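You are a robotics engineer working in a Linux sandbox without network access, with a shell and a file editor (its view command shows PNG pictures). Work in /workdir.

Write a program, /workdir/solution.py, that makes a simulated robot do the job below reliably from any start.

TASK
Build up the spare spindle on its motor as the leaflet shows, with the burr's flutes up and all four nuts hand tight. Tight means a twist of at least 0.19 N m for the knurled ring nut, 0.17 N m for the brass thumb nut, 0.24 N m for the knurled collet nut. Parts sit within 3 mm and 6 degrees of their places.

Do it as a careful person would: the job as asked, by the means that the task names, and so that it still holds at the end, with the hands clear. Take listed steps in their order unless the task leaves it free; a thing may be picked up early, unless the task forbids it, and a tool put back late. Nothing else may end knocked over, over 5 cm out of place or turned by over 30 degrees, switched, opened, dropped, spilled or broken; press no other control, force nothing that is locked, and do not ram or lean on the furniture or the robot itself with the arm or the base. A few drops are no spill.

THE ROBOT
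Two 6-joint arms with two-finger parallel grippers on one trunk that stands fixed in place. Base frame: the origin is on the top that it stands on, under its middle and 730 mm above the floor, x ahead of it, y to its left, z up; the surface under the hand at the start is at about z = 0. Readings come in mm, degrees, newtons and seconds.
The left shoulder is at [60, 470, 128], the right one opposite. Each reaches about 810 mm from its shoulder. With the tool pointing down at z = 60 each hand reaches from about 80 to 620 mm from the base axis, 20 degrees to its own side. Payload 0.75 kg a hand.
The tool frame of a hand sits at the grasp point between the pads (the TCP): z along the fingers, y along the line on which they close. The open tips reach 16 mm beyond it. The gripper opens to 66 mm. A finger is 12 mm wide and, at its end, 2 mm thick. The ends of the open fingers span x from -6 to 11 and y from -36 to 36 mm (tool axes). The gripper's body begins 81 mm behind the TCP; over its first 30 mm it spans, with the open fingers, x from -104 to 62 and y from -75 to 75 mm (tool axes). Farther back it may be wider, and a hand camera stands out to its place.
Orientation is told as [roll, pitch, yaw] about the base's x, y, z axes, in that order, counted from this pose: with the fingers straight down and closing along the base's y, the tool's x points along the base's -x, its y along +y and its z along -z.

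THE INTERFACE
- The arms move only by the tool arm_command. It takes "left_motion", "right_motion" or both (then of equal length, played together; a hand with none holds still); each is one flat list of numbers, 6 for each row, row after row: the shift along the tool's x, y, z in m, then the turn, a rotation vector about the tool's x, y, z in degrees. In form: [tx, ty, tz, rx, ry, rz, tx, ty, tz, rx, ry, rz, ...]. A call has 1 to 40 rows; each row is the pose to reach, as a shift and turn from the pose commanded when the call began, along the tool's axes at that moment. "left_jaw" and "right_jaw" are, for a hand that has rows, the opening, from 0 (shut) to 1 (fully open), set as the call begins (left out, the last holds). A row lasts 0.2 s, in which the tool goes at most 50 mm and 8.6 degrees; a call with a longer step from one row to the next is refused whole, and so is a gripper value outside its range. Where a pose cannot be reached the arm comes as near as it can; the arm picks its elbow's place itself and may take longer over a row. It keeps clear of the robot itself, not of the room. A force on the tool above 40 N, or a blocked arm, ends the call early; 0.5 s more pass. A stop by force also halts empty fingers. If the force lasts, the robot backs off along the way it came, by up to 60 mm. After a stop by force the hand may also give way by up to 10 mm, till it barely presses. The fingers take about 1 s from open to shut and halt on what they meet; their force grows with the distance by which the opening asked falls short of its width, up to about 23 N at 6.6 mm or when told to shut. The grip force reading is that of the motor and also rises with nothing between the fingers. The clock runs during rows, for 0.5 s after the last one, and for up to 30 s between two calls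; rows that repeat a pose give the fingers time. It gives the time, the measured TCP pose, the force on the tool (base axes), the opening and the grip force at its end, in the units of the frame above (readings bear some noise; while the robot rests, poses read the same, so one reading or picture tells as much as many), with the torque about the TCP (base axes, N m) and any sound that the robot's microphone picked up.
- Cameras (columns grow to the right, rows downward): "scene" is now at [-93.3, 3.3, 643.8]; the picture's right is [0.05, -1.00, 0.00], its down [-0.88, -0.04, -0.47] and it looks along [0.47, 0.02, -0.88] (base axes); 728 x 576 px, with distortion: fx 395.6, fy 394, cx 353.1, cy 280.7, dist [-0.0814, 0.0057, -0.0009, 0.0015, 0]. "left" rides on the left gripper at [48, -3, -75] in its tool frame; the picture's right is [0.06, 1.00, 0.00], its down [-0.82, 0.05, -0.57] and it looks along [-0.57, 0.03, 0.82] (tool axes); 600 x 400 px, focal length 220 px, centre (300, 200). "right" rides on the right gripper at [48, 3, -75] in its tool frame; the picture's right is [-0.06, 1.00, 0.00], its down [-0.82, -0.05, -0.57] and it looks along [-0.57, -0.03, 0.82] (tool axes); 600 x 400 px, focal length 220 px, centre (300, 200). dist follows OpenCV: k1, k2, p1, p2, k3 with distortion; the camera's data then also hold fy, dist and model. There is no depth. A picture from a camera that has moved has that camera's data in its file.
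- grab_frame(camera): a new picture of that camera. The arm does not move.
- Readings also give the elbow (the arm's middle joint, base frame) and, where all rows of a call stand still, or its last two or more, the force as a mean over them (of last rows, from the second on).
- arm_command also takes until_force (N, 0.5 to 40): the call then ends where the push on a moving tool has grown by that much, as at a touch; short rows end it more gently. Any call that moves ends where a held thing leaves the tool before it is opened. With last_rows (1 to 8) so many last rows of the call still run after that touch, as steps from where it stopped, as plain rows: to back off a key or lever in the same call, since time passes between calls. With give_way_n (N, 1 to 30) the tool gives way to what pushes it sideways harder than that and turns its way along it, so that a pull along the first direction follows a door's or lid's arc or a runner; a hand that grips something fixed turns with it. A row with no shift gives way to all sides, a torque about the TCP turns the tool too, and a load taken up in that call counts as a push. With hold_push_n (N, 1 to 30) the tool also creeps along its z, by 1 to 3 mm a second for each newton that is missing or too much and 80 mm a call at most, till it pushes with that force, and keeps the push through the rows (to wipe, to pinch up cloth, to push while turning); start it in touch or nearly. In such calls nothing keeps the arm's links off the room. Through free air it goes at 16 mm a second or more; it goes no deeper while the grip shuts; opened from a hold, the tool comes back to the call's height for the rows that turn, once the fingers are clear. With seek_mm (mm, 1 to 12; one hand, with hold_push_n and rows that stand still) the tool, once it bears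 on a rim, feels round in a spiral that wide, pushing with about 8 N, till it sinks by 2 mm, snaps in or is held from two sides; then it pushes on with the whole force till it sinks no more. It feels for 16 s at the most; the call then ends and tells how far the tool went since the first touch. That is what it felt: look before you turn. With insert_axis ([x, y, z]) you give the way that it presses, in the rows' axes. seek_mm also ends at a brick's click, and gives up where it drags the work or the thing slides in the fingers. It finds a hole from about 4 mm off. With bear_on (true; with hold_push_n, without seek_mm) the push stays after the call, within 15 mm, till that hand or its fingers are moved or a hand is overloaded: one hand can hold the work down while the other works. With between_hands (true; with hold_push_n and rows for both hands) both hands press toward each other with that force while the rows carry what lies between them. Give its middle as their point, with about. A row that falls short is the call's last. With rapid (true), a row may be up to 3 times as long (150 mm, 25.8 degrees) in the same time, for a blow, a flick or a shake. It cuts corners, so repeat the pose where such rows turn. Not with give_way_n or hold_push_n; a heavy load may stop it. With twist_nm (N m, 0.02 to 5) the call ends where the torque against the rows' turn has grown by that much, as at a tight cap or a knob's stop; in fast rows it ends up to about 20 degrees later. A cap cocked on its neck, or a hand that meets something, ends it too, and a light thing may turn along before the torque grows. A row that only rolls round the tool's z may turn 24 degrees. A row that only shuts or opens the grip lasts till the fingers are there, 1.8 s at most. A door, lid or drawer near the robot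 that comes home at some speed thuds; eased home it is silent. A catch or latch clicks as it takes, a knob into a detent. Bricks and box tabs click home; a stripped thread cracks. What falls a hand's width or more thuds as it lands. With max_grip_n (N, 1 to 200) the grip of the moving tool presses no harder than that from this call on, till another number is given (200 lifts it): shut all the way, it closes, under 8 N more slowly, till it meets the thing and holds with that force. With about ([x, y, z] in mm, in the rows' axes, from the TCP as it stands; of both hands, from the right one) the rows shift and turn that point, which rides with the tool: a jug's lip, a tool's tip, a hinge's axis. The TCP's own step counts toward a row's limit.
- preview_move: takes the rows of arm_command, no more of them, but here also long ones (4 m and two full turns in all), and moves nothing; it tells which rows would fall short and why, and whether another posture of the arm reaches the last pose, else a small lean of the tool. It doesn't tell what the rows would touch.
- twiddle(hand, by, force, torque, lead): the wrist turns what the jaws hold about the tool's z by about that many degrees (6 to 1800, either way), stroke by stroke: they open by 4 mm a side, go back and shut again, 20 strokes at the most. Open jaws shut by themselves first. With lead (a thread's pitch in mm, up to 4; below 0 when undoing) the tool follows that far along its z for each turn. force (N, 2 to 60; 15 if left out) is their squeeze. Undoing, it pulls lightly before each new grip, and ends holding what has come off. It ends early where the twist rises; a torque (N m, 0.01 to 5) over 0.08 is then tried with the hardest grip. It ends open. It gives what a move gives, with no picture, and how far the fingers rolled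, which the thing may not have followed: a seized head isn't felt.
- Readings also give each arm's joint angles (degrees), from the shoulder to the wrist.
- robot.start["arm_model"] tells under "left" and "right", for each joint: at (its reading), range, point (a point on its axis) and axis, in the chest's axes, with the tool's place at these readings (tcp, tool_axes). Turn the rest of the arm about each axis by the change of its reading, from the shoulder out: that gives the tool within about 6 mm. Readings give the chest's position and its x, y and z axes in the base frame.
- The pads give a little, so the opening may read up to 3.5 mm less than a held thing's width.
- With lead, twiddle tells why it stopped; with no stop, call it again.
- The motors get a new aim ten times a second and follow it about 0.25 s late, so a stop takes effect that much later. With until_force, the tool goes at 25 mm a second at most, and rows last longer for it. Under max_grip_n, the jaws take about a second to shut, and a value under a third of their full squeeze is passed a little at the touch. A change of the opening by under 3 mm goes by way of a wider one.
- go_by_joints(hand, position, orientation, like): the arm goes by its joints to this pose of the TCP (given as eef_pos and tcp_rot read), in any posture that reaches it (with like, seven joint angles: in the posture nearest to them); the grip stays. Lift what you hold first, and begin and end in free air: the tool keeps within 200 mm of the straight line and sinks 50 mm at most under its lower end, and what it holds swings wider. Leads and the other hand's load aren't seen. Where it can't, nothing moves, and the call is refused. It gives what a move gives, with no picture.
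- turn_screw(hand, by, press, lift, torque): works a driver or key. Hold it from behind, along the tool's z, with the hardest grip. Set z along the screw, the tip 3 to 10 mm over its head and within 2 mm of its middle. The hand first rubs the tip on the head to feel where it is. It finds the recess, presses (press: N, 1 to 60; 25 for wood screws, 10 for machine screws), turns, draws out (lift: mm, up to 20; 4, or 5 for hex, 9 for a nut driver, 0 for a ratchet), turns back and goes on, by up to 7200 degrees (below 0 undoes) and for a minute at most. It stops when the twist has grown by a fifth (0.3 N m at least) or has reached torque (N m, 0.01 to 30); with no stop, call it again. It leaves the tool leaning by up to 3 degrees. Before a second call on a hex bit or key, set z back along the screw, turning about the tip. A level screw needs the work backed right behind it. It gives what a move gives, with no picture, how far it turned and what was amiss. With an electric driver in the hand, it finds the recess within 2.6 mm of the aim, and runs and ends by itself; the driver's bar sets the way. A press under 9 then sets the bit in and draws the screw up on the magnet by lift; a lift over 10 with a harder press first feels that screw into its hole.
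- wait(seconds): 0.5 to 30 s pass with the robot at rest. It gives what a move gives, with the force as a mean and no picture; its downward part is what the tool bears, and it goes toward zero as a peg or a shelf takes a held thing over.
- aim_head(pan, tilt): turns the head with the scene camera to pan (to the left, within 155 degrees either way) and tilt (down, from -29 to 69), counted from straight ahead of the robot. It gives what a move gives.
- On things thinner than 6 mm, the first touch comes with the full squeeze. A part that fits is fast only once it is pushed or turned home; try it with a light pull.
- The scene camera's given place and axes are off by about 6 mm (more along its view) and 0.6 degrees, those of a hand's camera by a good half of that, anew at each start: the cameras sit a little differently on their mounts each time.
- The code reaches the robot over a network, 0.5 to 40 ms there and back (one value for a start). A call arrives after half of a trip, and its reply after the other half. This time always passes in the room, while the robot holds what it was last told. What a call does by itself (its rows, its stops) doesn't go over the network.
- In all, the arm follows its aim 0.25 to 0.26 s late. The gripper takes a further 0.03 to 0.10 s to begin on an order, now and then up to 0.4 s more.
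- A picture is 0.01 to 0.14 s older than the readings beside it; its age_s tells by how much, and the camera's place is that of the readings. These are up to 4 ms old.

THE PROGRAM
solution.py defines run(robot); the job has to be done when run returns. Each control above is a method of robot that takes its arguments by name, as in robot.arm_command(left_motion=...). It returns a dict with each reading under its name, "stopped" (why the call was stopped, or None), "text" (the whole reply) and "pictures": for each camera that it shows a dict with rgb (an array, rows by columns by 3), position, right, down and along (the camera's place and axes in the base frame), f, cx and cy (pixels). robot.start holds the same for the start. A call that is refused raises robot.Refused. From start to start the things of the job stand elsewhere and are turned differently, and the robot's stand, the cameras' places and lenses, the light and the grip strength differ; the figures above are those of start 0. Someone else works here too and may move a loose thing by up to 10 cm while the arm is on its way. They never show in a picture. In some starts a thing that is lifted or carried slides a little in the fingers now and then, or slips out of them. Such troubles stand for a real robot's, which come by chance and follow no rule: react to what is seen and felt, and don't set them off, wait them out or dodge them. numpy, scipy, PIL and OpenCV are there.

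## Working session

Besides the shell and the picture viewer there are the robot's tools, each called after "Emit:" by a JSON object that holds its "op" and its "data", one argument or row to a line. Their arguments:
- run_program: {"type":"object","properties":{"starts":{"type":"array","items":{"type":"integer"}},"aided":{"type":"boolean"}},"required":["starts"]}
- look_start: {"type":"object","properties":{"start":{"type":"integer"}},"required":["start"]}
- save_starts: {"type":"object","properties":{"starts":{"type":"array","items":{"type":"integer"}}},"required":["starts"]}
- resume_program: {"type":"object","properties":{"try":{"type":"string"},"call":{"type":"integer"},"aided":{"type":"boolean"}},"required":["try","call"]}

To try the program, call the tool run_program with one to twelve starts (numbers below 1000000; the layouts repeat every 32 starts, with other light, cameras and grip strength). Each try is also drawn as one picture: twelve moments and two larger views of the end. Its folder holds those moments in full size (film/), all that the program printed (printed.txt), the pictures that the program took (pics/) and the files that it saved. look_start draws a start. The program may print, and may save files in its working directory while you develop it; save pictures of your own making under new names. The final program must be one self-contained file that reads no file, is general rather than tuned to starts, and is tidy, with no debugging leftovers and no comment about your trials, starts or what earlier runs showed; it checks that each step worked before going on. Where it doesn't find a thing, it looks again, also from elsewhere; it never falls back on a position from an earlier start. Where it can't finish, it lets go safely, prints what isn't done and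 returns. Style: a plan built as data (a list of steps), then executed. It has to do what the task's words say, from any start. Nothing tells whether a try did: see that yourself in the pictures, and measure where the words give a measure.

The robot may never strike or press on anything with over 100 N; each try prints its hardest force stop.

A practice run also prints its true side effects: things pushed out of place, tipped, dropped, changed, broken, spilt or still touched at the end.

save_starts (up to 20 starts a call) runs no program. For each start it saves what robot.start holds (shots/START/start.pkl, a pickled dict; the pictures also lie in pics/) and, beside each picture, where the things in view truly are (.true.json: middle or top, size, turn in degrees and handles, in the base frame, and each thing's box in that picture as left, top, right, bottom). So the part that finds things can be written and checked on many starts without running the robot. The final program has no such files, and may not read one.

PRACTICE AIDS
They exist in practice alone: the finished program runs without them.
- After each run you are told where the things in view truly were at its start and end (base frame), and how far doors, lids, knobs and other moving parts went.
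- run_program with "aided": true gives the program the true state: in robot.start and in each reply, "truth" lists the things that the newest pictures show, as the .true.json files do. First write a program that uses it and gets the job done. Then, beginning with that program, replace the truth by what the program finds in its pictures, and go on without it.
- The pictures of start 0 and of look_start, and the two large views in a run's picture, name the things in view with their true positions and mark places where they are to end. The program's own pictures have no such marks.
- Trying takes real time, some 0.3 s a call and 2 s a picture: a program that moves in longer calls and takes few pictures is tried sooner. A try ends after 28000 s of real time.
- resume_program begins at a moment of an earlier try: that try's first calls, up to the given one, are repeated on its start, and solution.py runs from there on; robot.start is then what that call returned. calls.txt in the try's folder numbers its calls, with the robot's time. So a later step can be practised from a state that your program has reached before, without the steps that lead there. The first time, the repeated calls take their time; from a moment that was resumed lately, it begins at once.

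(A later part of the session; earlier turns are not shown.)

View /tmp/m.png

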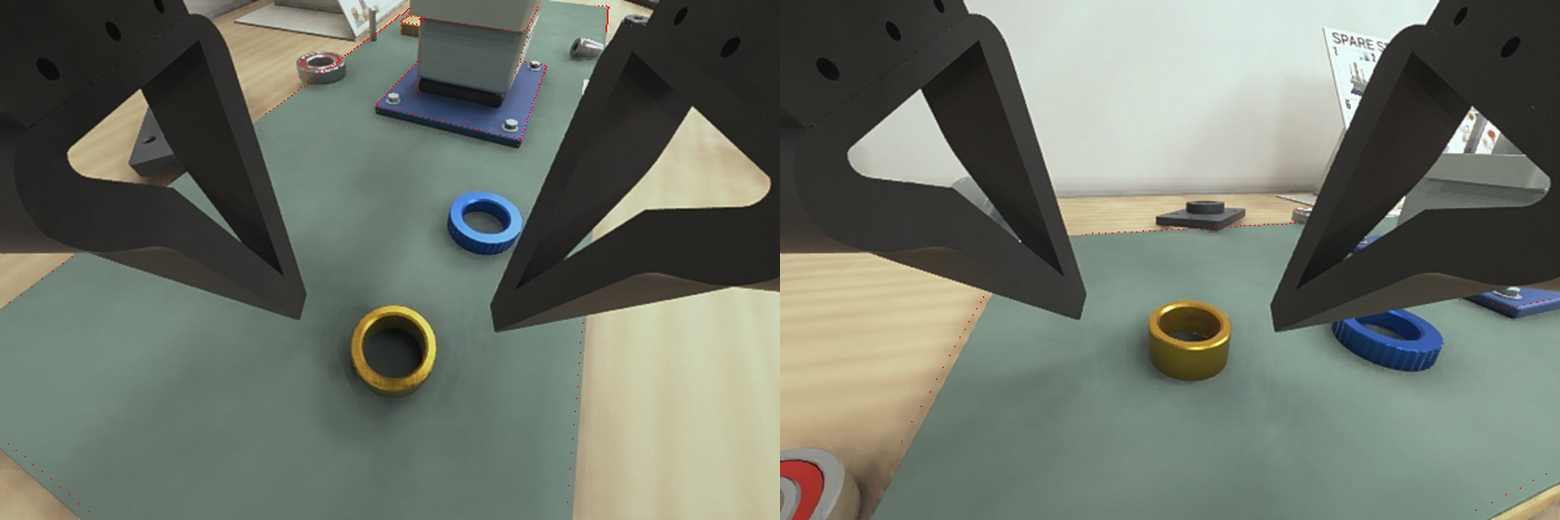

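```bash
cd /workdir; ls; ls dev; wc -l dev/*.py
```

```text
__pycache__
dev
mont.py
pics
runs
shots
solution.py
start0
tab.py
tab2.py
__pycache__
a_geom.py
b_shape.py
c_view.py
d_arm.py
devtools.py
e_parts.py
f_plan.py
g_find.py
h_bench.py
kin0.py
old
shapefit.py
truth.py
   98 dev/a_geom.py
  171 dev/b_shape.py
  160 dev/c_view.py
  279 dev/d_arm.py
   44 dev/devtools.py
   98 dev/e_parts.py
  108 dev/f_plan.py
   91 dev/g_find.py
   56 dev/h_bench.py
   77 dev/kin0.py
   51 dev/shapefit.py
    8 dev/truth.py
 1241 total
```

```bash
cd /workdir/dev; cat a_geom.py b_shape.py
```

```text
"""Builds up the spare spindle on its motor, step by step as the leaflet shows.

Every part is known by its shape. It is found in the pictures, fitted edge by edge,
picked up, measured again in the fingers and led to its place by eye and by feel.
Lengths are in mm and angles in degrees; a pose is a 4 x 4 matrix.
"""
import functools
import itertools
import math
from dataclasses import dataclass, field

import cv2
import numpy as np
from scipy.spatial.transform import Rotation

# ---------------------------------------------------------------- poses

UP = np.array([0.0, 0.0, 1.0])
DOWN = np.diag([-1.0, 1.0, -1.0])
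HANDS = ("left", "right")
norm = np.linalg.norm


def turn(vector):
    return cv2.Rodrigues(np.radians(np.asarray(vector, float)))[0]


def rx(angle):
    return turn((angle, 0, 0))


def ry(angle):
    return turn((0, angle, 0))


def rz(angle):
    return turn((0, 0, angle))


def rotvec(R):
    return Rotation.from_matrix(R[:3, :3]).as_rotvec(degrees=True)


def pose(R=np.eye(3), p=(0, 0, 0)):
    T = np.eye(4)
    T[:3, :3], T[:3, 3] = R, p
    return T


def shift(x=0.0, y=0.0, z=0.0):
    return pose(p=(x, y, z))


def inv(T):
    return pose(T[:3, :3].T, -T[:3, :3].T @ T[:3, 3])


def carry(T, points):
    return np.asarray(points, float) @ T[:3, :3].T + T[:3, 3]


def nudged(T, step):
    """T shifted by step[:3] and turned by step[3:], along its own axes."""
    return T @ pose(turn(step[3:]), step[:3])


def between(A, B):
    """The step that nudges A into B."""
    D = inv(A) @ B
    return np.r_[D[:3, 3], rotvec(D)]


def unit(v):
    return v / np.maximum(norm(v, axis=-1, keepdims=True), 1e-9)


def angle(a, b):
    return float(np.degrees(np.arccos(np.clip(unit(a) @ unit(b), -1, 1))))


def swing(a, b):
    """The least rotation that turns direction a into b."""
    axis = np.cross(a, b)
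    if norm(axis) < 1e-9:
        axis = np.cross(a, (1.0, 0.3, 0.1))
    return turn(unit(axis) * angle(a, b))


def heading(v):
    return float(np.degrees(np.arctan2(v[1], v[0])))


def level(degrees):
    return rz(degrees)[:, 0]


def wrap(degrees, period=360.0):
    return (degrees + period / 2) % period - period / 2
from a_geom import *

# ---------------------------------------------------------------- shapes

QUARTER_TURN = rz(-90)
SLABS = np.array([[1, 0], [0, 1], [0.5 ** 0.5, 0.5 ** 0.5], [0.5 ** 0.5, -0.5 ** 0.5]])


@functools.cache
def round_about(core, radius, step):
    """Points of a rectangle, and normals that lead from them to evenly spread points of its swollen outline."""
    count = max(2, round(np.pi * radius / 2 / step))
    turned = (np.arange(4 * count) + 0.5) * np.pi / 2 / count
    out = np.c_[np.cos(turned), np.sin(turned), 0 * turned]
    base = np.sign(out) * (*core, 0)
    for k, side in itertools.product((0, 1), (-1, 1)):
        count = round(2 * core[k] / step)
        way = np.tile(side * np.eye(3)[1 - k], (count, 1))
        along = np.outer((np.arange(count) + 0.5) * 2 / max(count, 1) - 1, core[k] * np.eye(3)[k])
        base, out = np.r_[base, along + way * core[1 - k]], np.r_[out, way]
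    return base, out


@dataclass
class Solid:
    """An upright piece: a rectangle of half sides `core`, swollen by `r` (`r_top` at its top)."""
    z0: float
    z1: float
    r: float
    core: tuple = (0.0, 0.0)
    at: tuple = (0.0, 0.0)
    r_top: float = None
    holes: tuple = ()        # (x, y, radius), open at the top
    holes_below: tuple = None
    lines: tuple = ()        # (z, radius) of painted rings
    rims: tuple = (True, True)
    bevel: float = 0.0       # by which the lower edges seem to stand above the foot

    def __post_init__(self):
        self.r_top = self.r if self.r_top is None else self.r_top
        self.holes_below = self.holes if self.holes_below is None else self.holes_below

    def outline(self, r, z, step):
        """Points round the piece at height z, and the outward normal at each."""
        base, out = round_about(self.core, self.r, step)
        return base + r * out + (*self.at, z), out

    def edges(self, eye, step):
        """(points, tangents) of the rims and flanks that face the eye."""
        found = []
        slope = (self.r_top - self.r) / (self.z1 - self.z0)
        faces = ((self.z0, self.r, -1, self.holes_below), (self.z1, self.r_top, 1, self.holes))
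        for (z, r, way, holes), sharp in zip(faces, self.rims):
            facing = (eye[2] - z) * way > 0
            if sharp:
                p, out = self.outline(r, z + self.bevel * (way < 0), step)
                keep = facing | (((eye - p) * (out - slope * UP)).sum(1) > 0)
                found.append((p[keep], out[keep] @ QUARTER_TURN))
            rings = [(*self.at, radius) for height, radius in self.lines if height == z and facing]
            for x, y, radius in list(holes) + rings:
                p, out = Solid(0, 1, radius, at=(x, y)).outline(radius, z + self.bevel * (way < 0), step * 0.7)
                found.append((p, out @ QUARTER_TURN))
        n = max(1, round((self.z1 - self.z0) / step))
        rise = (np.arange(n) + 0.5) / n * (self.z1 - self.z0)
        for corner in itertools.product((-1, 1), repeat=2) if any(self.core) else [(0, 0)]:
            centre = np.multiply(corner, self.core) + self.at
            to_eye = eye[:2] - centre
            cosine = (self.r + slope * (eye[2] - self.z0)) / max(norm(to_eye), 1e-6)
            for side in (-1, 1) if abs(cosine) < 0.97 else ():
                out = level(heading(to_eye) + side * np.degrees(np.arccos(cosine)))
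                if (out[:2] * corner >= 0).all():
                    along = UP + slope * out
                    found.append((np.r_[centre, self.z0] + self.r * out + rise[:, None] * along, np.tile(along, (n, 1))))
        return found

    def hides(self, points, eye, skin=0.2):
        """Which of the points this piece hides from the eye."""
        p = points - (*self.at, 0)
        d = eye - points
        d[np.abs(d) < 1e-9] = 1e-9
        r = min(self.r, self.r_top) - skin
        ends = np.array([(self.z0 + skin - p[:, 2]) / d[:, 2], (self.z1 - skin - p[:, 2]) / d[:, 2]])
        near, far = np.maximum(ends.min(0), 0), np.minimum(ends.max(0), 1)
        if any(self.core):
            half = np.abs(SLABS) @ self.core + r * np.abs(SLABS).max(1)
            off, rate = p[:, :2] @ SLABS.T, d[:, :2] @ SLABS.T + 1e-12
            mid, span = -off / rate, half / np.abs(rate)
            near, far = np.maximum(near, (mid - span).max(1)), np.minimum(far, (mid + span).min(1))
        else:
            a, b = (d[:, :2] ** 2).sum(1), (p[:, :2] * d[:, :2]).sum(1)
            span = np.sqrt(np.maximum(b * b - a * ((p[:, :2] ** 2).sum(1) - r * r), 0))
            near, far = np.maximum(near, (-b - span) / a), np.minimum(far, (-b + span) / a)
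        hidden = far > near + 1e-6
        for (x, y, above), (_, _, below) in zip(self.holes, self.holes_below):
            ends = points + np.array([near, far])[:, :, None] * d
            bore = np.where(ends[..., 2] > (self.z0 + self.z1) / 2, above, below) + skin
            hidden &= (np.hypot(ends[..., 0] - x, ends[..., 1] - y) > bore).any(0)
        return hidden

    def distance(self, points):
        """How far each point lies outside the piece (negative inside)."""
        xy = np.abs(points[:, :2] - self.at) - self.core
        side = np.hypot(*np.maximum(xy, 0).T) + np.minimum(xy.max(1), 0) - max(self.r, self.r_top)
        end = np.maximum(self.z0 - points[:, 2], points[:, 2] - self.z1)
        return np.hypot(np.maximum(side, 0), np.maximum(end, 0)) + np.minimum(np.maximum(side, end), 0)

    def skin(self, step):
        """Points spread over the flank and the two faces, with their normals."""
        found = []
        for t in np.linspace(0, 1, max(2, round((self.z1 - self.z0) / step) + 1)):
            found.append(self.outline(self.r + t * (self.r_top - self.r), self.z0 + t * (self.z1 - self.z0), step))
        half = np.add(self.core, max(self.r, self.r_top))
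        xy = np.array(list(itertools.product(*(np.linspace(-h, h, max(3, round(2 * h / step) + 1)) for h in half)))) + self.at
        for z, r, way, holes in ((self.z0, self.r, -1, self.holes_below), (self.z1, self.r_top, 1, self.holes)):
            keep = norm(np.maximum(np.abs(xy - self.at) - self.core, 0), axis=1) < r
            for x, y, radius in holes:
                keep &= norm(xy - (x, y), axis=1) > radius
            found.append((np.c_[xy[keep], np.full(keep.sum(), z)], np.tile(way * UP, (keep.sum(), 1))))
        return tuple(np.concatenate(part) for part in zip(*found))


class Shape:
    """A rigid body made of solids."""

    def __init__(self, *solids):
        self.solids = solids
        corners = np.array([(*(np.add(s.at, way * np.add(s.core, max(s.r, s.r_top)))), z)
                            for s in solids for way, z in ((-1, s.z0), (1, s.z1))])
        self.low, self.high = corners.min(0), corners.max(0)
        self.middle, self.radius = (self.low + self.high) / 2, norm(self.high - self.low) / 2

    @functools.cache
    def skin(self, step):
        return tuple(np.concatenate(part) for part in zip(*(solid.skin(step) for solid in self.solids)))

    def hides(self, points, eye):
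        return np.any([solid.hides(points, eye) for solid in self.solids], axis=0)

    def edges(self, eye, step):
        """Points and tangents of the edges that show from the eye."""
        found = [edge for solid in self.solids for edge in solid.edges(eye, step)]
        points, tangents = (np.concatenate(part) for part in zip(*found))
        keep = ~self.hides(points, eye)
        return points[keep], tangents[keep]


@dataclass(eq=False)
class Body:
    """A shape at its place."""
    shape: Shape
    T: np.ndarray

    @property
    def middle(self):
        return carry(self.T, self.shape.middle)

    def hides(self, points, eye):
        rays, to_middle = eye - points, self.middle - points
        along = np.clip((rays * to_middle).sum(1) / (rays ** 2).sum(1), 0, 1)
        near = norm(to_middle - along[:, None] * rays, axis=1) < self.shape.radius
        if near.any():
            near[near] = self.shape.hides(carry(inv(self.T), points[near]), carry(inv(self.T), eye))
        return near

    def distance(self, points, within=30.0):
        """How far each point is from the body; beyond `within` it is not worked out."""
        local, far = carry(inv(self.T), points), np.full(len(points), within)
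        near = (np.maximum(self.shape.low - local, local - self.shape.high) < within).all(1)
        if near.any():
            far[near] = np.min([solid.distance(local[near]) for solid in self.shape.solids] + [far[near]], axis=0)
        return far
```

```bash
cd /workdir/dev; cat c_view.py
```

```text
from b_shape import *

# ---------------------------------------------------------------- pictures


class View:
    """One picture, and where its camera stood."""

    def __init__(self, picture, camera):
        self.f, self.centre = picture["f"], np.array([picture["cx"], picture["cy"]]) - 0.5
        self.camera = camera
        rgb = np.ascontiguousarray(picture["rgb"][:, :, :3])
        if picture.get("dist") is not None:
            given, plain = (np.array([[self.f, 0, self.centre[0]], [0, fy, self.centre[1]], [0, 0, 1]])
                            for fy in (picture.get("fy", self.f), self.f))
            rgb = cv2.undistort(rgb, given, np.array(picture["dist"], float), None, plain)
        self.rgb = rgb
        self.soft = cv2.GaussianBlur(rgb.astype(np.float32), (0, 0), 0.6)
        self.size = np.array(rgb.shape[1::-1])
        self.open = np.pad(np.ones(self.size[::-1] - 8, np.uint8), 4)

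    @property
    def eye(self):
        return self.camera[:3, 3]

    def project(self, points):
        q = carry(inv(self.camera), points)
        return np.where(q[..., 2:] > 5, q[..., :2] / np.maximum(q[..., 2:], 5) * self.f + self.centre, -1e4)

    def rays(self, uv):
        uv = (np.asarray(uv, float) - self.centre) / self.f
        return np.concatenate([uv, np.ones_like(uv[..., :1])], -1) @ self.camera[:3, :3].T

    def on_level(self, uv, z):
        rays = self.rays(uv)
        return self.eye + rays * (z - self.eye[2]) / np.minimum(rays[..., 2:], -1e-6)

    def read(self, image, uv):
        u, v = (np.clip(uv[..., k] + 0.5, 0, self.size[k] - 1).astype(np.int32) for k in (0, 1))
        return image[v, u]

    def outline(self, points, grow=0):
        """A mask of the hull of the points."""
        uv, mask = self.project(points), np.zeros_like(self.open)
        uv = np.clip(uv[uv[:, 0] > -1e4], -9000, 9000)
        if len(uv) > 2:
            hull = cv2.convexHull(uv.round().astype(np.int32))
            cv2.fillConvexPoly(mask, hull, 1)
            cv2.polylines(mask, [hull], True, 1, 2 * grow + 1)
        return mask

    def shows(self, points, covers=()):
        seen = self.read(self.open, self.project(points)) > 0
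        for body in covers:
            if seen.any():
                seen[seen] = ~body.hides(points[seen], self.eye)
        return seen

    def grain(self):
        """At each pixel a vector: its length tells how clear the edge is, its angle is twice the edge's."""
        light = np.log(cv2.GaussianBlur(self.soft, (0, 0), 0.7) + 25)
        gx, gy = (cv2.Sobel(light, -1, k, 1 - k, scale=1 / 8) for k in (1, 0))
        xx, yy, xy = (cv2.transform(a * b, np.ones((1, 3))) for a, b in ((gx, gx), (gy, gy), (gx, gy)))
        scale = self.open / (xx + yy + 0.05 ** 2)
        return cv2.GaussianBlur(cv2.merge([(xx - yy) * scale, 2 * xy * scale]), (0, 0), 1.0)

    def trace(self, body, covers=(), spacing=3.0):
        """The body's edges that this picture should show, in the body's frame."""
        eye = carry(inv(body.T), self.eye)
        step = 1.2 ** round(math.log(max(spacing * norm(eye - body.shape.middle) / self.f, 1.0), 1.2))
        points, tangents = body.shape.edges(eye, step)
        keep = self.shows(carry(body.T, points), covers)
        return points[keep], tangents[keep]

    def linearise(self, T, points, tangents):
        """Pixels and normals of edge points, and how the pixels move as the body is nudged."""
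        X = inv(self.camera) @ T
        q = carry(X, points)
        depth = np.maximum(q[:, 2:], 5)
        flat = q[:, :2] / depth
        by_shift = (X[None, :2, :3] - flat[:, :, None] * X[2, :3]) * (self.f / depth)[:, :, None]
        by_turn = np.radians(np.cross(points[:, None], by_shift))
        along = unit((by_shift * tangents[:, None]).sum(2))
        return flat * self.f + self.centre, along[:, ::-1] * (1, -1), np.concatenate([by_shift, by_turn], 2)

    def nearest_edges(self, uv, normals, reach):
        """For each pixel the way along its normal to an edge, and how clear that edge is."""
        s = np.arange(-reach - 1, reach + 1.01, 0.5)
        at = (uv[:, None] + s[None, :, None] * normals[:, None]).astype(np.float32)
        colours = cv2.remap(self.soft, at, None, cv2.INTER_CUBIC, borderMode=cv2.BORDER_REPLICATE)
        slope = norm(colours[:, 2:] - colours[:, :-2], axis=2)
        peak = (slope[:, 1:-1] >= slope[:, 2:]) & (slope[:, 1:-1] > slope[:, :-2])
        merit = peak * np.minimum(slope[:, 1:-1], 25) * np.exp(-(s[2:-2] / reach) ** 2)
        i, k = np.arange(len(uv)), merit.argmax(1) + 1
        before, top, after = slope[i, k - 1], slope[i, k], slope[i, k + 1]
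        way = s[k + 1] + 0.25 * (before - after) / np.minimum(before - 2 * top + after, -1e-6)
        return np.clip(way, -reach, reach), np.clip((top - 2) / 8, 0, 1) * (merit.max(1) > 0)


def edge_scores(body, views, steps, covers=(), spacing=4.0):
    """For each nudge of the body, how much edge lies under its edges; and how many points were tried."""
    scores, count = np.zeros(len(steps)), 0
    for view in views:
        points, tangents = view.trace(body, covers, spacing)
        uv, normals, moves = view.linearise(body.T, points, tangents)
        twice = np.c_[normals[:, 0] ** 2 - normals[:, 1] ** 2, 2 * normals[:, 0] * normals[:, 1]].astype(np.float32)
        if len(points):
            moved = cv2.gemm(steps.astype(np.float32), moves.reshape(-1, 6).T.astype(np.float32), 1, None, 0)
            found = cv2.remap(view.grain, moved.reshape(len(steps), -1, 2) + uv.astype(np.float32), None, cv2.INTER_NEAREST)
            scores += np.einsum("mnk,nk->m", found, twice)
        count += len(points)
    return scores, count


@dataclass
class Fit:
    T: np.ndarray
    sharpness: np.ndarray     # inverse covariance that the edges alone give
    share: float              # of the edge points that were found
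    count: int


def fit(body, views, spread, covers=(), reaches=(4, 3, 2, 1.5), start=None, spacing=3.0):
    """Lays the body's edges on those of the pictures; `spread` is the covariance of body.T."""
    T, belief = body.T if start is None else start, np.linalg.inv(spread)
    for index, reach in enumerate(reaches):
        if index in (0, len(reaches) - 2):
            traces = [(view, *view.trace(Body(body.shape, T), covers, spacing)) for view in views]
        rows = []
        for view, points, tangents in traces:
            if len(points):
                uv, normals, moves = view.linearise(T, points, tangents)
                rows.append(((moves * normals[:, :, None]).sum(1), *view.nearest_edges(uv, normals, reach)))
        if not rows:
            return Fit(T, np.zeros((6, 6)), 0.0, 0)
        J, way, clear = (np.concatenate(part) for part in zip(*rows))
        step, pull = np.zeros(6), belief @ between(T, body.T)
        for _ in range(5):
            weight = clear / (1 + ((way - J @ step) / (0.2 + reach / 4)) ** 2) ** 2
            sharpness = J.T @ (J * weight[:, None])
            step = np.linalg.solve(sharpness + belief, J.T @ (weight * way) + pull)
        T = nudged(T, step)
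    return Fit(T, sharpness, float(np.mean(clear * (np.abs(way - J @ step) < 0.7))), len(way))


def scatter(spread, count):
    """Nudges drawn from a covariance, the same ones at each call."""
    return np.random.default_rng(0).multivariate_normal(np.zeros(6), spread, count, method="eigh")


def spread_of(*sigmas):
    return np.diag(np.square(np.array(sigmas, float)))


def spread_about(spread, T):
    """A covariance of nudges of the pose T, told as nudges of the frame that T is given in."""
    R = T[:3, :3]
    A = np.block([[R, np.radians(np.cross(T[:3, 3], R.T).T)], [np.zeros((3, 3)), R]])
    return A @ spread @ A.T
```

```bash
cd /workdir/dev; cat d_arm.py
```

```text
from c_view import *

# ---------------------------------------------------------------- the arms

SHOULDERS = {"left": np.array([60.0, 470.0, 128.0]), "right": np.array([60.0, -470.0, 128.0])}
UPPER_ARM, ELBOW_OFFSET, FOREARM, WRIST = 300.0, 60.0, 300.0, 199.7
LOWEST = np.array([-170.0, -100.0, 22.0, -165.0, 12.0, -168.0])
HIGHEST = np.array([170.0, 67.0, 165.0, 165.0, 121.0, 168.0])
LENSES = {"left": pose(turn((-28.07, -26.44, 83.62)), (47.9, -3.0, -74.0)),
          "right": pose(turn((-26.87, -28.49, 90.17)), (47.9, 2.9, -74.3))}
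JAW, TIP = 66.0, 16.2
PLAY = np.array([0.17, 0.62, 0.3, 0.11, 0.15, 0.06])      # by which friction holds each joint back

# The arm as a chain of single motions: (which of the six, joint or None, fixed amount, how far it may be off).
CHAIN = (
    (0, None, 0, 7.0), (1, None, 0, 7.0), (2, None, 0, 4.0), (3, None, 0, 0.4), (4, None, 0, 0.4),
    (5, 0, 0, 2.2), (3, None, 0, 0.3), (0, None, 0, 1.0), (4, 1, 0, 1.2),
    (0, None, ELBOW_OFFSET, 1.0), (2, None, UPPER_ARM, 2.0), (3, None, 0, 0.15), (4, 2, 0, 1.2),
    (2, None, FOREARM, 2.0), (0, None, 0, 0.5), (1, None, 0, 0.7), (5, 3, 0, 2.2), (4, 4, 0, 2.2),
    (3, None, 0, 0.15), (2, None, WRIST, 1.5), (5, 5, 0, 3.0))
DOUBT = np.array([link[3] for link in CHAIN] + [0.6, 0.6, 0.6, 0.3, 0.3, 0.3])

# One finger: x, y outward from the pad, z. Its outline at some heights, and the edges its camera sees.
FINGER = ((16.5, -4.0, 8.0, 0.0, 2.0), (-35.0, -19.5, 19.0, 4.8, 24.5), (-55.0, -26.0, 22.0, 6.8, 32.0),
          (-81.0, -26.0, 24.0, 8.0, 36.0))
FINGER_EDGES = np.array([
    [5.85, 0, 16.14, -3.85, 0.2, 16.18], [-2.26, 0.39, 14.43, -24.19, 6.18, -49.54],
    [8.36, 1.7, 16.81, 18.8, 24.29, -35.02], [7.1, 5.1, -27.69, 10.64, 7.33, -46.91],
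    [13.28, 7.07, -46.35, 20.61, 8.16, -54.19], [7.47, 8.07, -55.4, 18.69, 8.37, -55.26]]).reshape(-1, 2, 3)
PALM = Shape(Solid(-108, -81, 2, (21, 73)), Solid(-200, -108, 10, (22, 32)),
             Solid(-105, -72, 2, (15, 16), (45, 0)), Solid(-150, -105, 2, (38, 21), (-64, 0)))


def link_pose(which, amount):
    T = np.eye(4)
    if which < 3:
        T[which, 3] = amount
    else:
        i, j, c, s = (which + 1) % 3, (which + 2) % 3, math.cos(math.radians(amount)), math.sin(math.radians(amount))
        T[i, i], T[i, j], T[j, i], T[j, j] = c, -s, s, c
    return T


def link_poses(shoulder, q, errors=np.zeros(len(CHAIN))):
    """The frame after each motion of the chain; the last one is the tool."""
    frames = [shoulder]
    for (which, joint, amount, _), error in zip(CHAIN, errors):
        amount = (amount if joint is None else q[joint]) + error
        frames.append(frames[-1] @ link_pose(which, amount) if amount else frames[-1])
    return frames[1:]


def joints_for(T):
    """Joint angles that put the tool of a faultless arm at T, told from its shoulder; the elbow is up."""
    x, y, z = T[:3, 3] - WRIST * T[:3, 2]
    upper, offset = math.hypot(UPPER_ARM, ELBOW_OFFSET), math.atan2(ELBOW_OFFSET, UPPER_ARM)
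    bend = math.acos(min(1, max(-1, (x * x + y * y + z * z - upper ** 2 - FOREARM ** 2) / (2 * upper * FOREARM))))
    lift = math.atan2(math.hypot(x, y), z) - math.atan2(FOREARM * math.sin(bend), upper + FOREARM * math.cos(bend))
    q = np.degrees([math.atan2(y, x), lift - offset, bend + offset])
    M = (link_pose(5, q[0]) @ link_pose(4, q[1] + q[2]))[:3, :3].T @ T[:3, :3]
    return np.r_[q, np.degrees([math.atan2(M[1, 2], M[0, 2]), math.acos(min(1, M[2, 2])), math.atan2(M[2, 1], -M[2, 0])])]


def joint_room(q):
    """Degrees between a posture and the nearest limit."""
    return float(np.minimum(q - LOWEST, HIGHEST - q).min())


def both_fingers(points, gap):
    points = points + (0, gap / 2, 0)
    return np.r_[points, points * (1, -1, 1)]


@functools.cache
def finger_skin():
    heights = np.r_[np.arange(16.5, -8, -3.0), np.arange(-11, -82, -7.0)]
    rings = np.array([np.interp(-heights, -np.array(FINGER)[:, 0], column) for column in np.array(FINGER).T]).T
    return np.array([(x, y, z) for z, x0, x1, y0, y1 in rings
                     for x in np.linspace(x0, x1, 7) for y in np.linspace(y0, y1, 4)
                     if x in (x0, x1) or y in (y0, y1)])


def gripper_skin(gap):
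    return np.r_[both_fingers(finger_skin(), gap), PALM.skin(12)[0]]


class FingerEdges:
    """The open fingers as a shape that can be fitted in their own camera's picture."""
    middle = np.zeros(3)

    @staticmethod
    def edges(eye, step):
        share = np.linspace(0.12, 0.88, 14)[:, None, None]
        points = (FINGER_EDGES[:, 0] * (1 - share) + FINGER_EDGES[:, 1] * share).reshape(-1, 3)
        tangents = np.tile(unit(FINGER_EDGES[:, 1] - FINGER_EDGES[:, 0]), (len(share), 1))
        return both_fingers(points, JAW), both_fingers(tangents, 0)


def camera_of(picture):
    axes = np.c_[picture["right"], picture["down"], picture["along"]]
    return pose(Rotation.from_matrix(axes).as_matrix(), picture["position"])


class Arm:
    """One arm: where its tool truly is, learnt from its pictures of the motor, and how to move it there.

    True poses are told in the motor's frame; `q` are joint angles as the motors read them.
    """

    def __init__(self, robot, hand, stand):
        self.robot, self.hand = robot, hand
        self.shoulder = pose(p=SHOULDERS[hand])
        self.root = stand @ self.shoulder
        self.note(robot.start)
        self.aim = self.read_pose
        picture = robot.start["pictures"][hand]
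        self.told_lens = inv(self.read_pose) @ camera_of(picture)
        self.lens = self.find_lens(picture)
        self.errors, self.doubt = np.zeros(len(DOUBT)), np.diag(DOUBT ** 2)
        self.sights, self.drift = [], np.eye(4)
        self.sag = np.zeros(6)

    # -- readings

    def note(self, reply):
        self.reply = reply
        roll, pitch, yaw = reply[self.hand + "_tcp_rot"]
        self.read_pose = pose(rz(yaw) @ ry(pitch) @ rx(roll) @ DOWN, reply[self.hand + "_eef_pos"])
        self.q = joints_for(inv(self.shoulder) @ self.read_pose)
        self.gap = reply[self.hand + "_finger_gap"]

    @property
    def tool(self):
        return self.tool_at(self.q)

    def tool_at(self, q):
        return self.drift @ link_poses(self.root, q, self.errors)[-1]

    def joints(self, T, rounds=3):
        """The readings at which the tool is truly at T."""
        home = inv(self.root)
        q = wanted = joints_for(home @ T)
        for _ in range(rounds):
            q = q + wrap(wanted - joints_for(home @ self.tool_at(q)))
        return q

    # -- learning where the hand is

    def find_lens(self, picture):
        """Where the camera sits on the hand, from the fingers in its picture."""
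        view, fingers = View(picture, LENSES[self.hand]), Body(FingerEdges, np.eye(4))
        steps = np.array([(*xyz, 0, 0, 0) for xyz in itertools.product(np.arange(-11, 11.1, 0.8), repeat=3)])
        start = nudged(fingers.T, steps[edge_scores(fingers, [view], steps)[0].argmax()])
        found = fit(fingers, [view], spread_of(4, 4, 4, 0.15, 0.15, 0.15), start=start)
        return inv(found.T) @ LENSES[self.hand]

    def camera_at(self, q):
        """The camera's pose, and how it moves with each error of the chain."""
        frames = link_poses(self.root, q, self.errors)
        camera = nudged(frames[-1] @ self.lens, self.errors[-6:])
        moves = np.zeros((6, len(DOUBT)))
        for k, (frame, which) in enumerate(zip(frames + [camera] * 6, [link[0] for link in CHAIN] + list(range(6)))):
            axis = frame[:3, which % 3]
            moves[:, k] = np.r_[axis, 0, 0, 0] if which < 3 else np.r_[np.radians(np.cross(frame[:3, 3], axis)), axis]
        return camera, moves

    @property
    def mount(self):
        return nudged(self.lens, self.errors[-6:])

    def snap(self):
        """A new picture, placed by what is known of the arm, with the fingers masked."""
        picture = self.robot.grab_frame(camera=self.hand)["pictures"][self.hand]
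        self.q = joints_for(inv(self.shoulder) @ camera_of(picture) @ inv(self.told_lens))
        view = View(picture, self.mount)
        for finger in np.split(both_fingers(finger_skin(), self.gap), 2):
            view.open[view.outline(finger, 4) > 0] = 0
        view.q, view.camera = self.q, self.camera_at(self.q)[0]
        return view

    def sight(self, view, rig, covers=()):
        """Fits the rig in a picture and learns from it; tells whether it was there."""
        camera, moves = self.camera_at(view.q)
        floor = spread_about(spread_of(0.2, 0.2, 0.2, 0.05, 0.05, 0.05), camera)
        spread = moves @ self.doubt @ moves.T + floor
        view.camera, start = camera, rig.T
        blur = math.sqrt(np.trace(spread[3:, 3:]))
        if blur > 0.4:
            for size in (1.7, 0.15, 0.02):
                steps = scatter(spread * size, 1500)
                start = nudged(start, steps[edge_scores(Body(rig.shape, start), [view], steps, covers, 9)[0].argmax()])
        found = fit(rig, [view], 4 * spread, covers, (6, 4, 3, 2, 1.5) if blur > 0.4 else (3, 2, 1.5), start, 4)
        view.share, self.drift = found.share, np.eye(4)
        if found.share * found.count < (80 if blur > 0.4 else 30) or found.share < 0.3:
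            return False
        view.camera = inv(found.T) @ camera
        self.sights.append((view.q, view.camera, np.linalg.solve(np.eye(6) + found.sharpness @ floor, found.sharpness)))
        self.learn()
        self.drift = view.camera @ inv(self.camera_at(view.q)[0])
        return True

    def learn(self):
        """The errors of the chain that best explain all sights so far."""
        for _ in range(3 if len(self.sights) < 6 else 1):
            sharpness, pull = np.diag(DOUBT ** -2), -self.errors / DOUBT ** 2
            for q, seen, weight in self.sights:
                camera, moves = self.camera_at(q)
                miss = between(np.eye(4), seen @ inv(camera))
                if len(self.sights) > 4 and q is not self.sights[-1][0]:
                    weight = weight / (1 + miss @ weight @ miss / 20)
                sharpness += moves.T @ weight @ moves
                pull += moves.T @ weight @ miss
            self.doubt = np.linalg.inv(sharpness)
            self.errors = self.errors + self.doubt @ pull

    # -- moving

    def order(self, aims, jaw=None, **options):
        """Sends poses, as the robot reads them, as rows. Tells why it stopped, if it did."""
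        while aims:
            rows = list(itertools.takewhile(lambda row: norm(row[3:]) < 150, (between(self.aim, T) for T in aims[:40])))
            call = {self.hand + "_motion": (np.array(rows) * (1e-3, 1e-3, 1e-3, 1, 1, 1)).ravel().tolist()}
            if jaw is not None:
                call[self.hand + "_jaw"] = float(np.clip(jaw / JAW, 0, 1))
            self.note(self.robot.arm_command(**call, **options))
            if self.reply["stopped"]:
                self.aim = self.aim_after_stop([self.aim] + aims[:len(rows)])
                return self.reply["stopped"]
            self.aim, aims = aims[len(rows) - 1], aims[len(rows):]
        return None

    def aim_after_stop(self, aims):
        if "row's line" not in self.reply["stopped"]:
            return self.read_pose
        points = [nudged(A, share * between(A, B)) for A, B in itertools.pairwise(aims) for share in np.linspace(0, 1, 21)]
        return min(points, key=lambda T: norm(T[:3, 3] - self.read_pose[:3, 3]))

    def follow(self, path, jaw=None, **options):
        """Moves through postures. Each joint is aimed past its goal by what its friction takes."""
        began = stuck = self.q
        told, aims, way = joints_for(inv(self.shoulder) @ self.aim), [self.aim], np.zeros(6)
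        for q in path:
            moves = np.abs(q - stuck) > (0.025, 0.04, 0.04, 0.06, 0.06, 0.1)
            way, stuck = np.where(moves, np.sign(q - stuck), way), np.where(moves, q, stuck)
            before, told = told, stuck + self.sag + way * PLAY
            for pieces in itertools.count(1):
                piece = [link_poses(self.shoulder, before + (told - before) * (k + 1) / pieces)[-1] for k in range(pieces)]
                steps = [between(A, B) for A, B in itertools.pairwise(aims[-1:] + piece)]
                if all(norm(step[:3]) < 49.5 and norm(step[3:]) < 8.5 for step in steps):
                    break
            aims += piece
        stopped = self.order(aims[1:], jaw, **options)
        if not stopped and "until_force" not in options:
            trust = 0.8 if np.abs(stuck - began).max() > 15 else 0.4
            self.sag = np.clip(self.sag + trust * np.clip(stuck - self.q, -1, 1) * np.abs(way), -2, 2)
        return stopped

    def glide(self, T, step=12.0, jaw=None, rests=0, **options):
        """Moves the tool straight to T, by about `step` a row."""
        start = self.tool
        move = between(start, T)
        rows = max(1, math.ceil(max(norm(move[:3]), 3 * norm(move[3:])) / step))
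        path = [self.joints(nudged(start, move * (k + 1) / rows)) for k in range(rows)]
        return self.follow(path + path[-1:] * rests, jaw, **options)

    def settle(self, T, near=0.5, tries=4):
        """Corrects till the tool is that near T."""
        for _ in range(tries):
            miss = between(self.tool, T)
            if norm(miss[:3]) < near and norm(miss[3:]) < near + 0.3 or self.glide(T):
                break

    def set_jaw(self, opening, rows=1, **options):
        return self.order([self.aim] * rows, opening, **options)

    def reset_aim(self):
        """Gives the arm its aim outright, after a call that has shifted it by an unknown amount."""
        angles = Rotation.from_matrix(self.aim[:3, :3] @ DOWN).as_euler("xyz", degrees=True)
        self.note(self.robot.go_by_joints(hand=self.hand, position=self.aim[:3, 3].tolist(), orientation=angles.tolist()))
```

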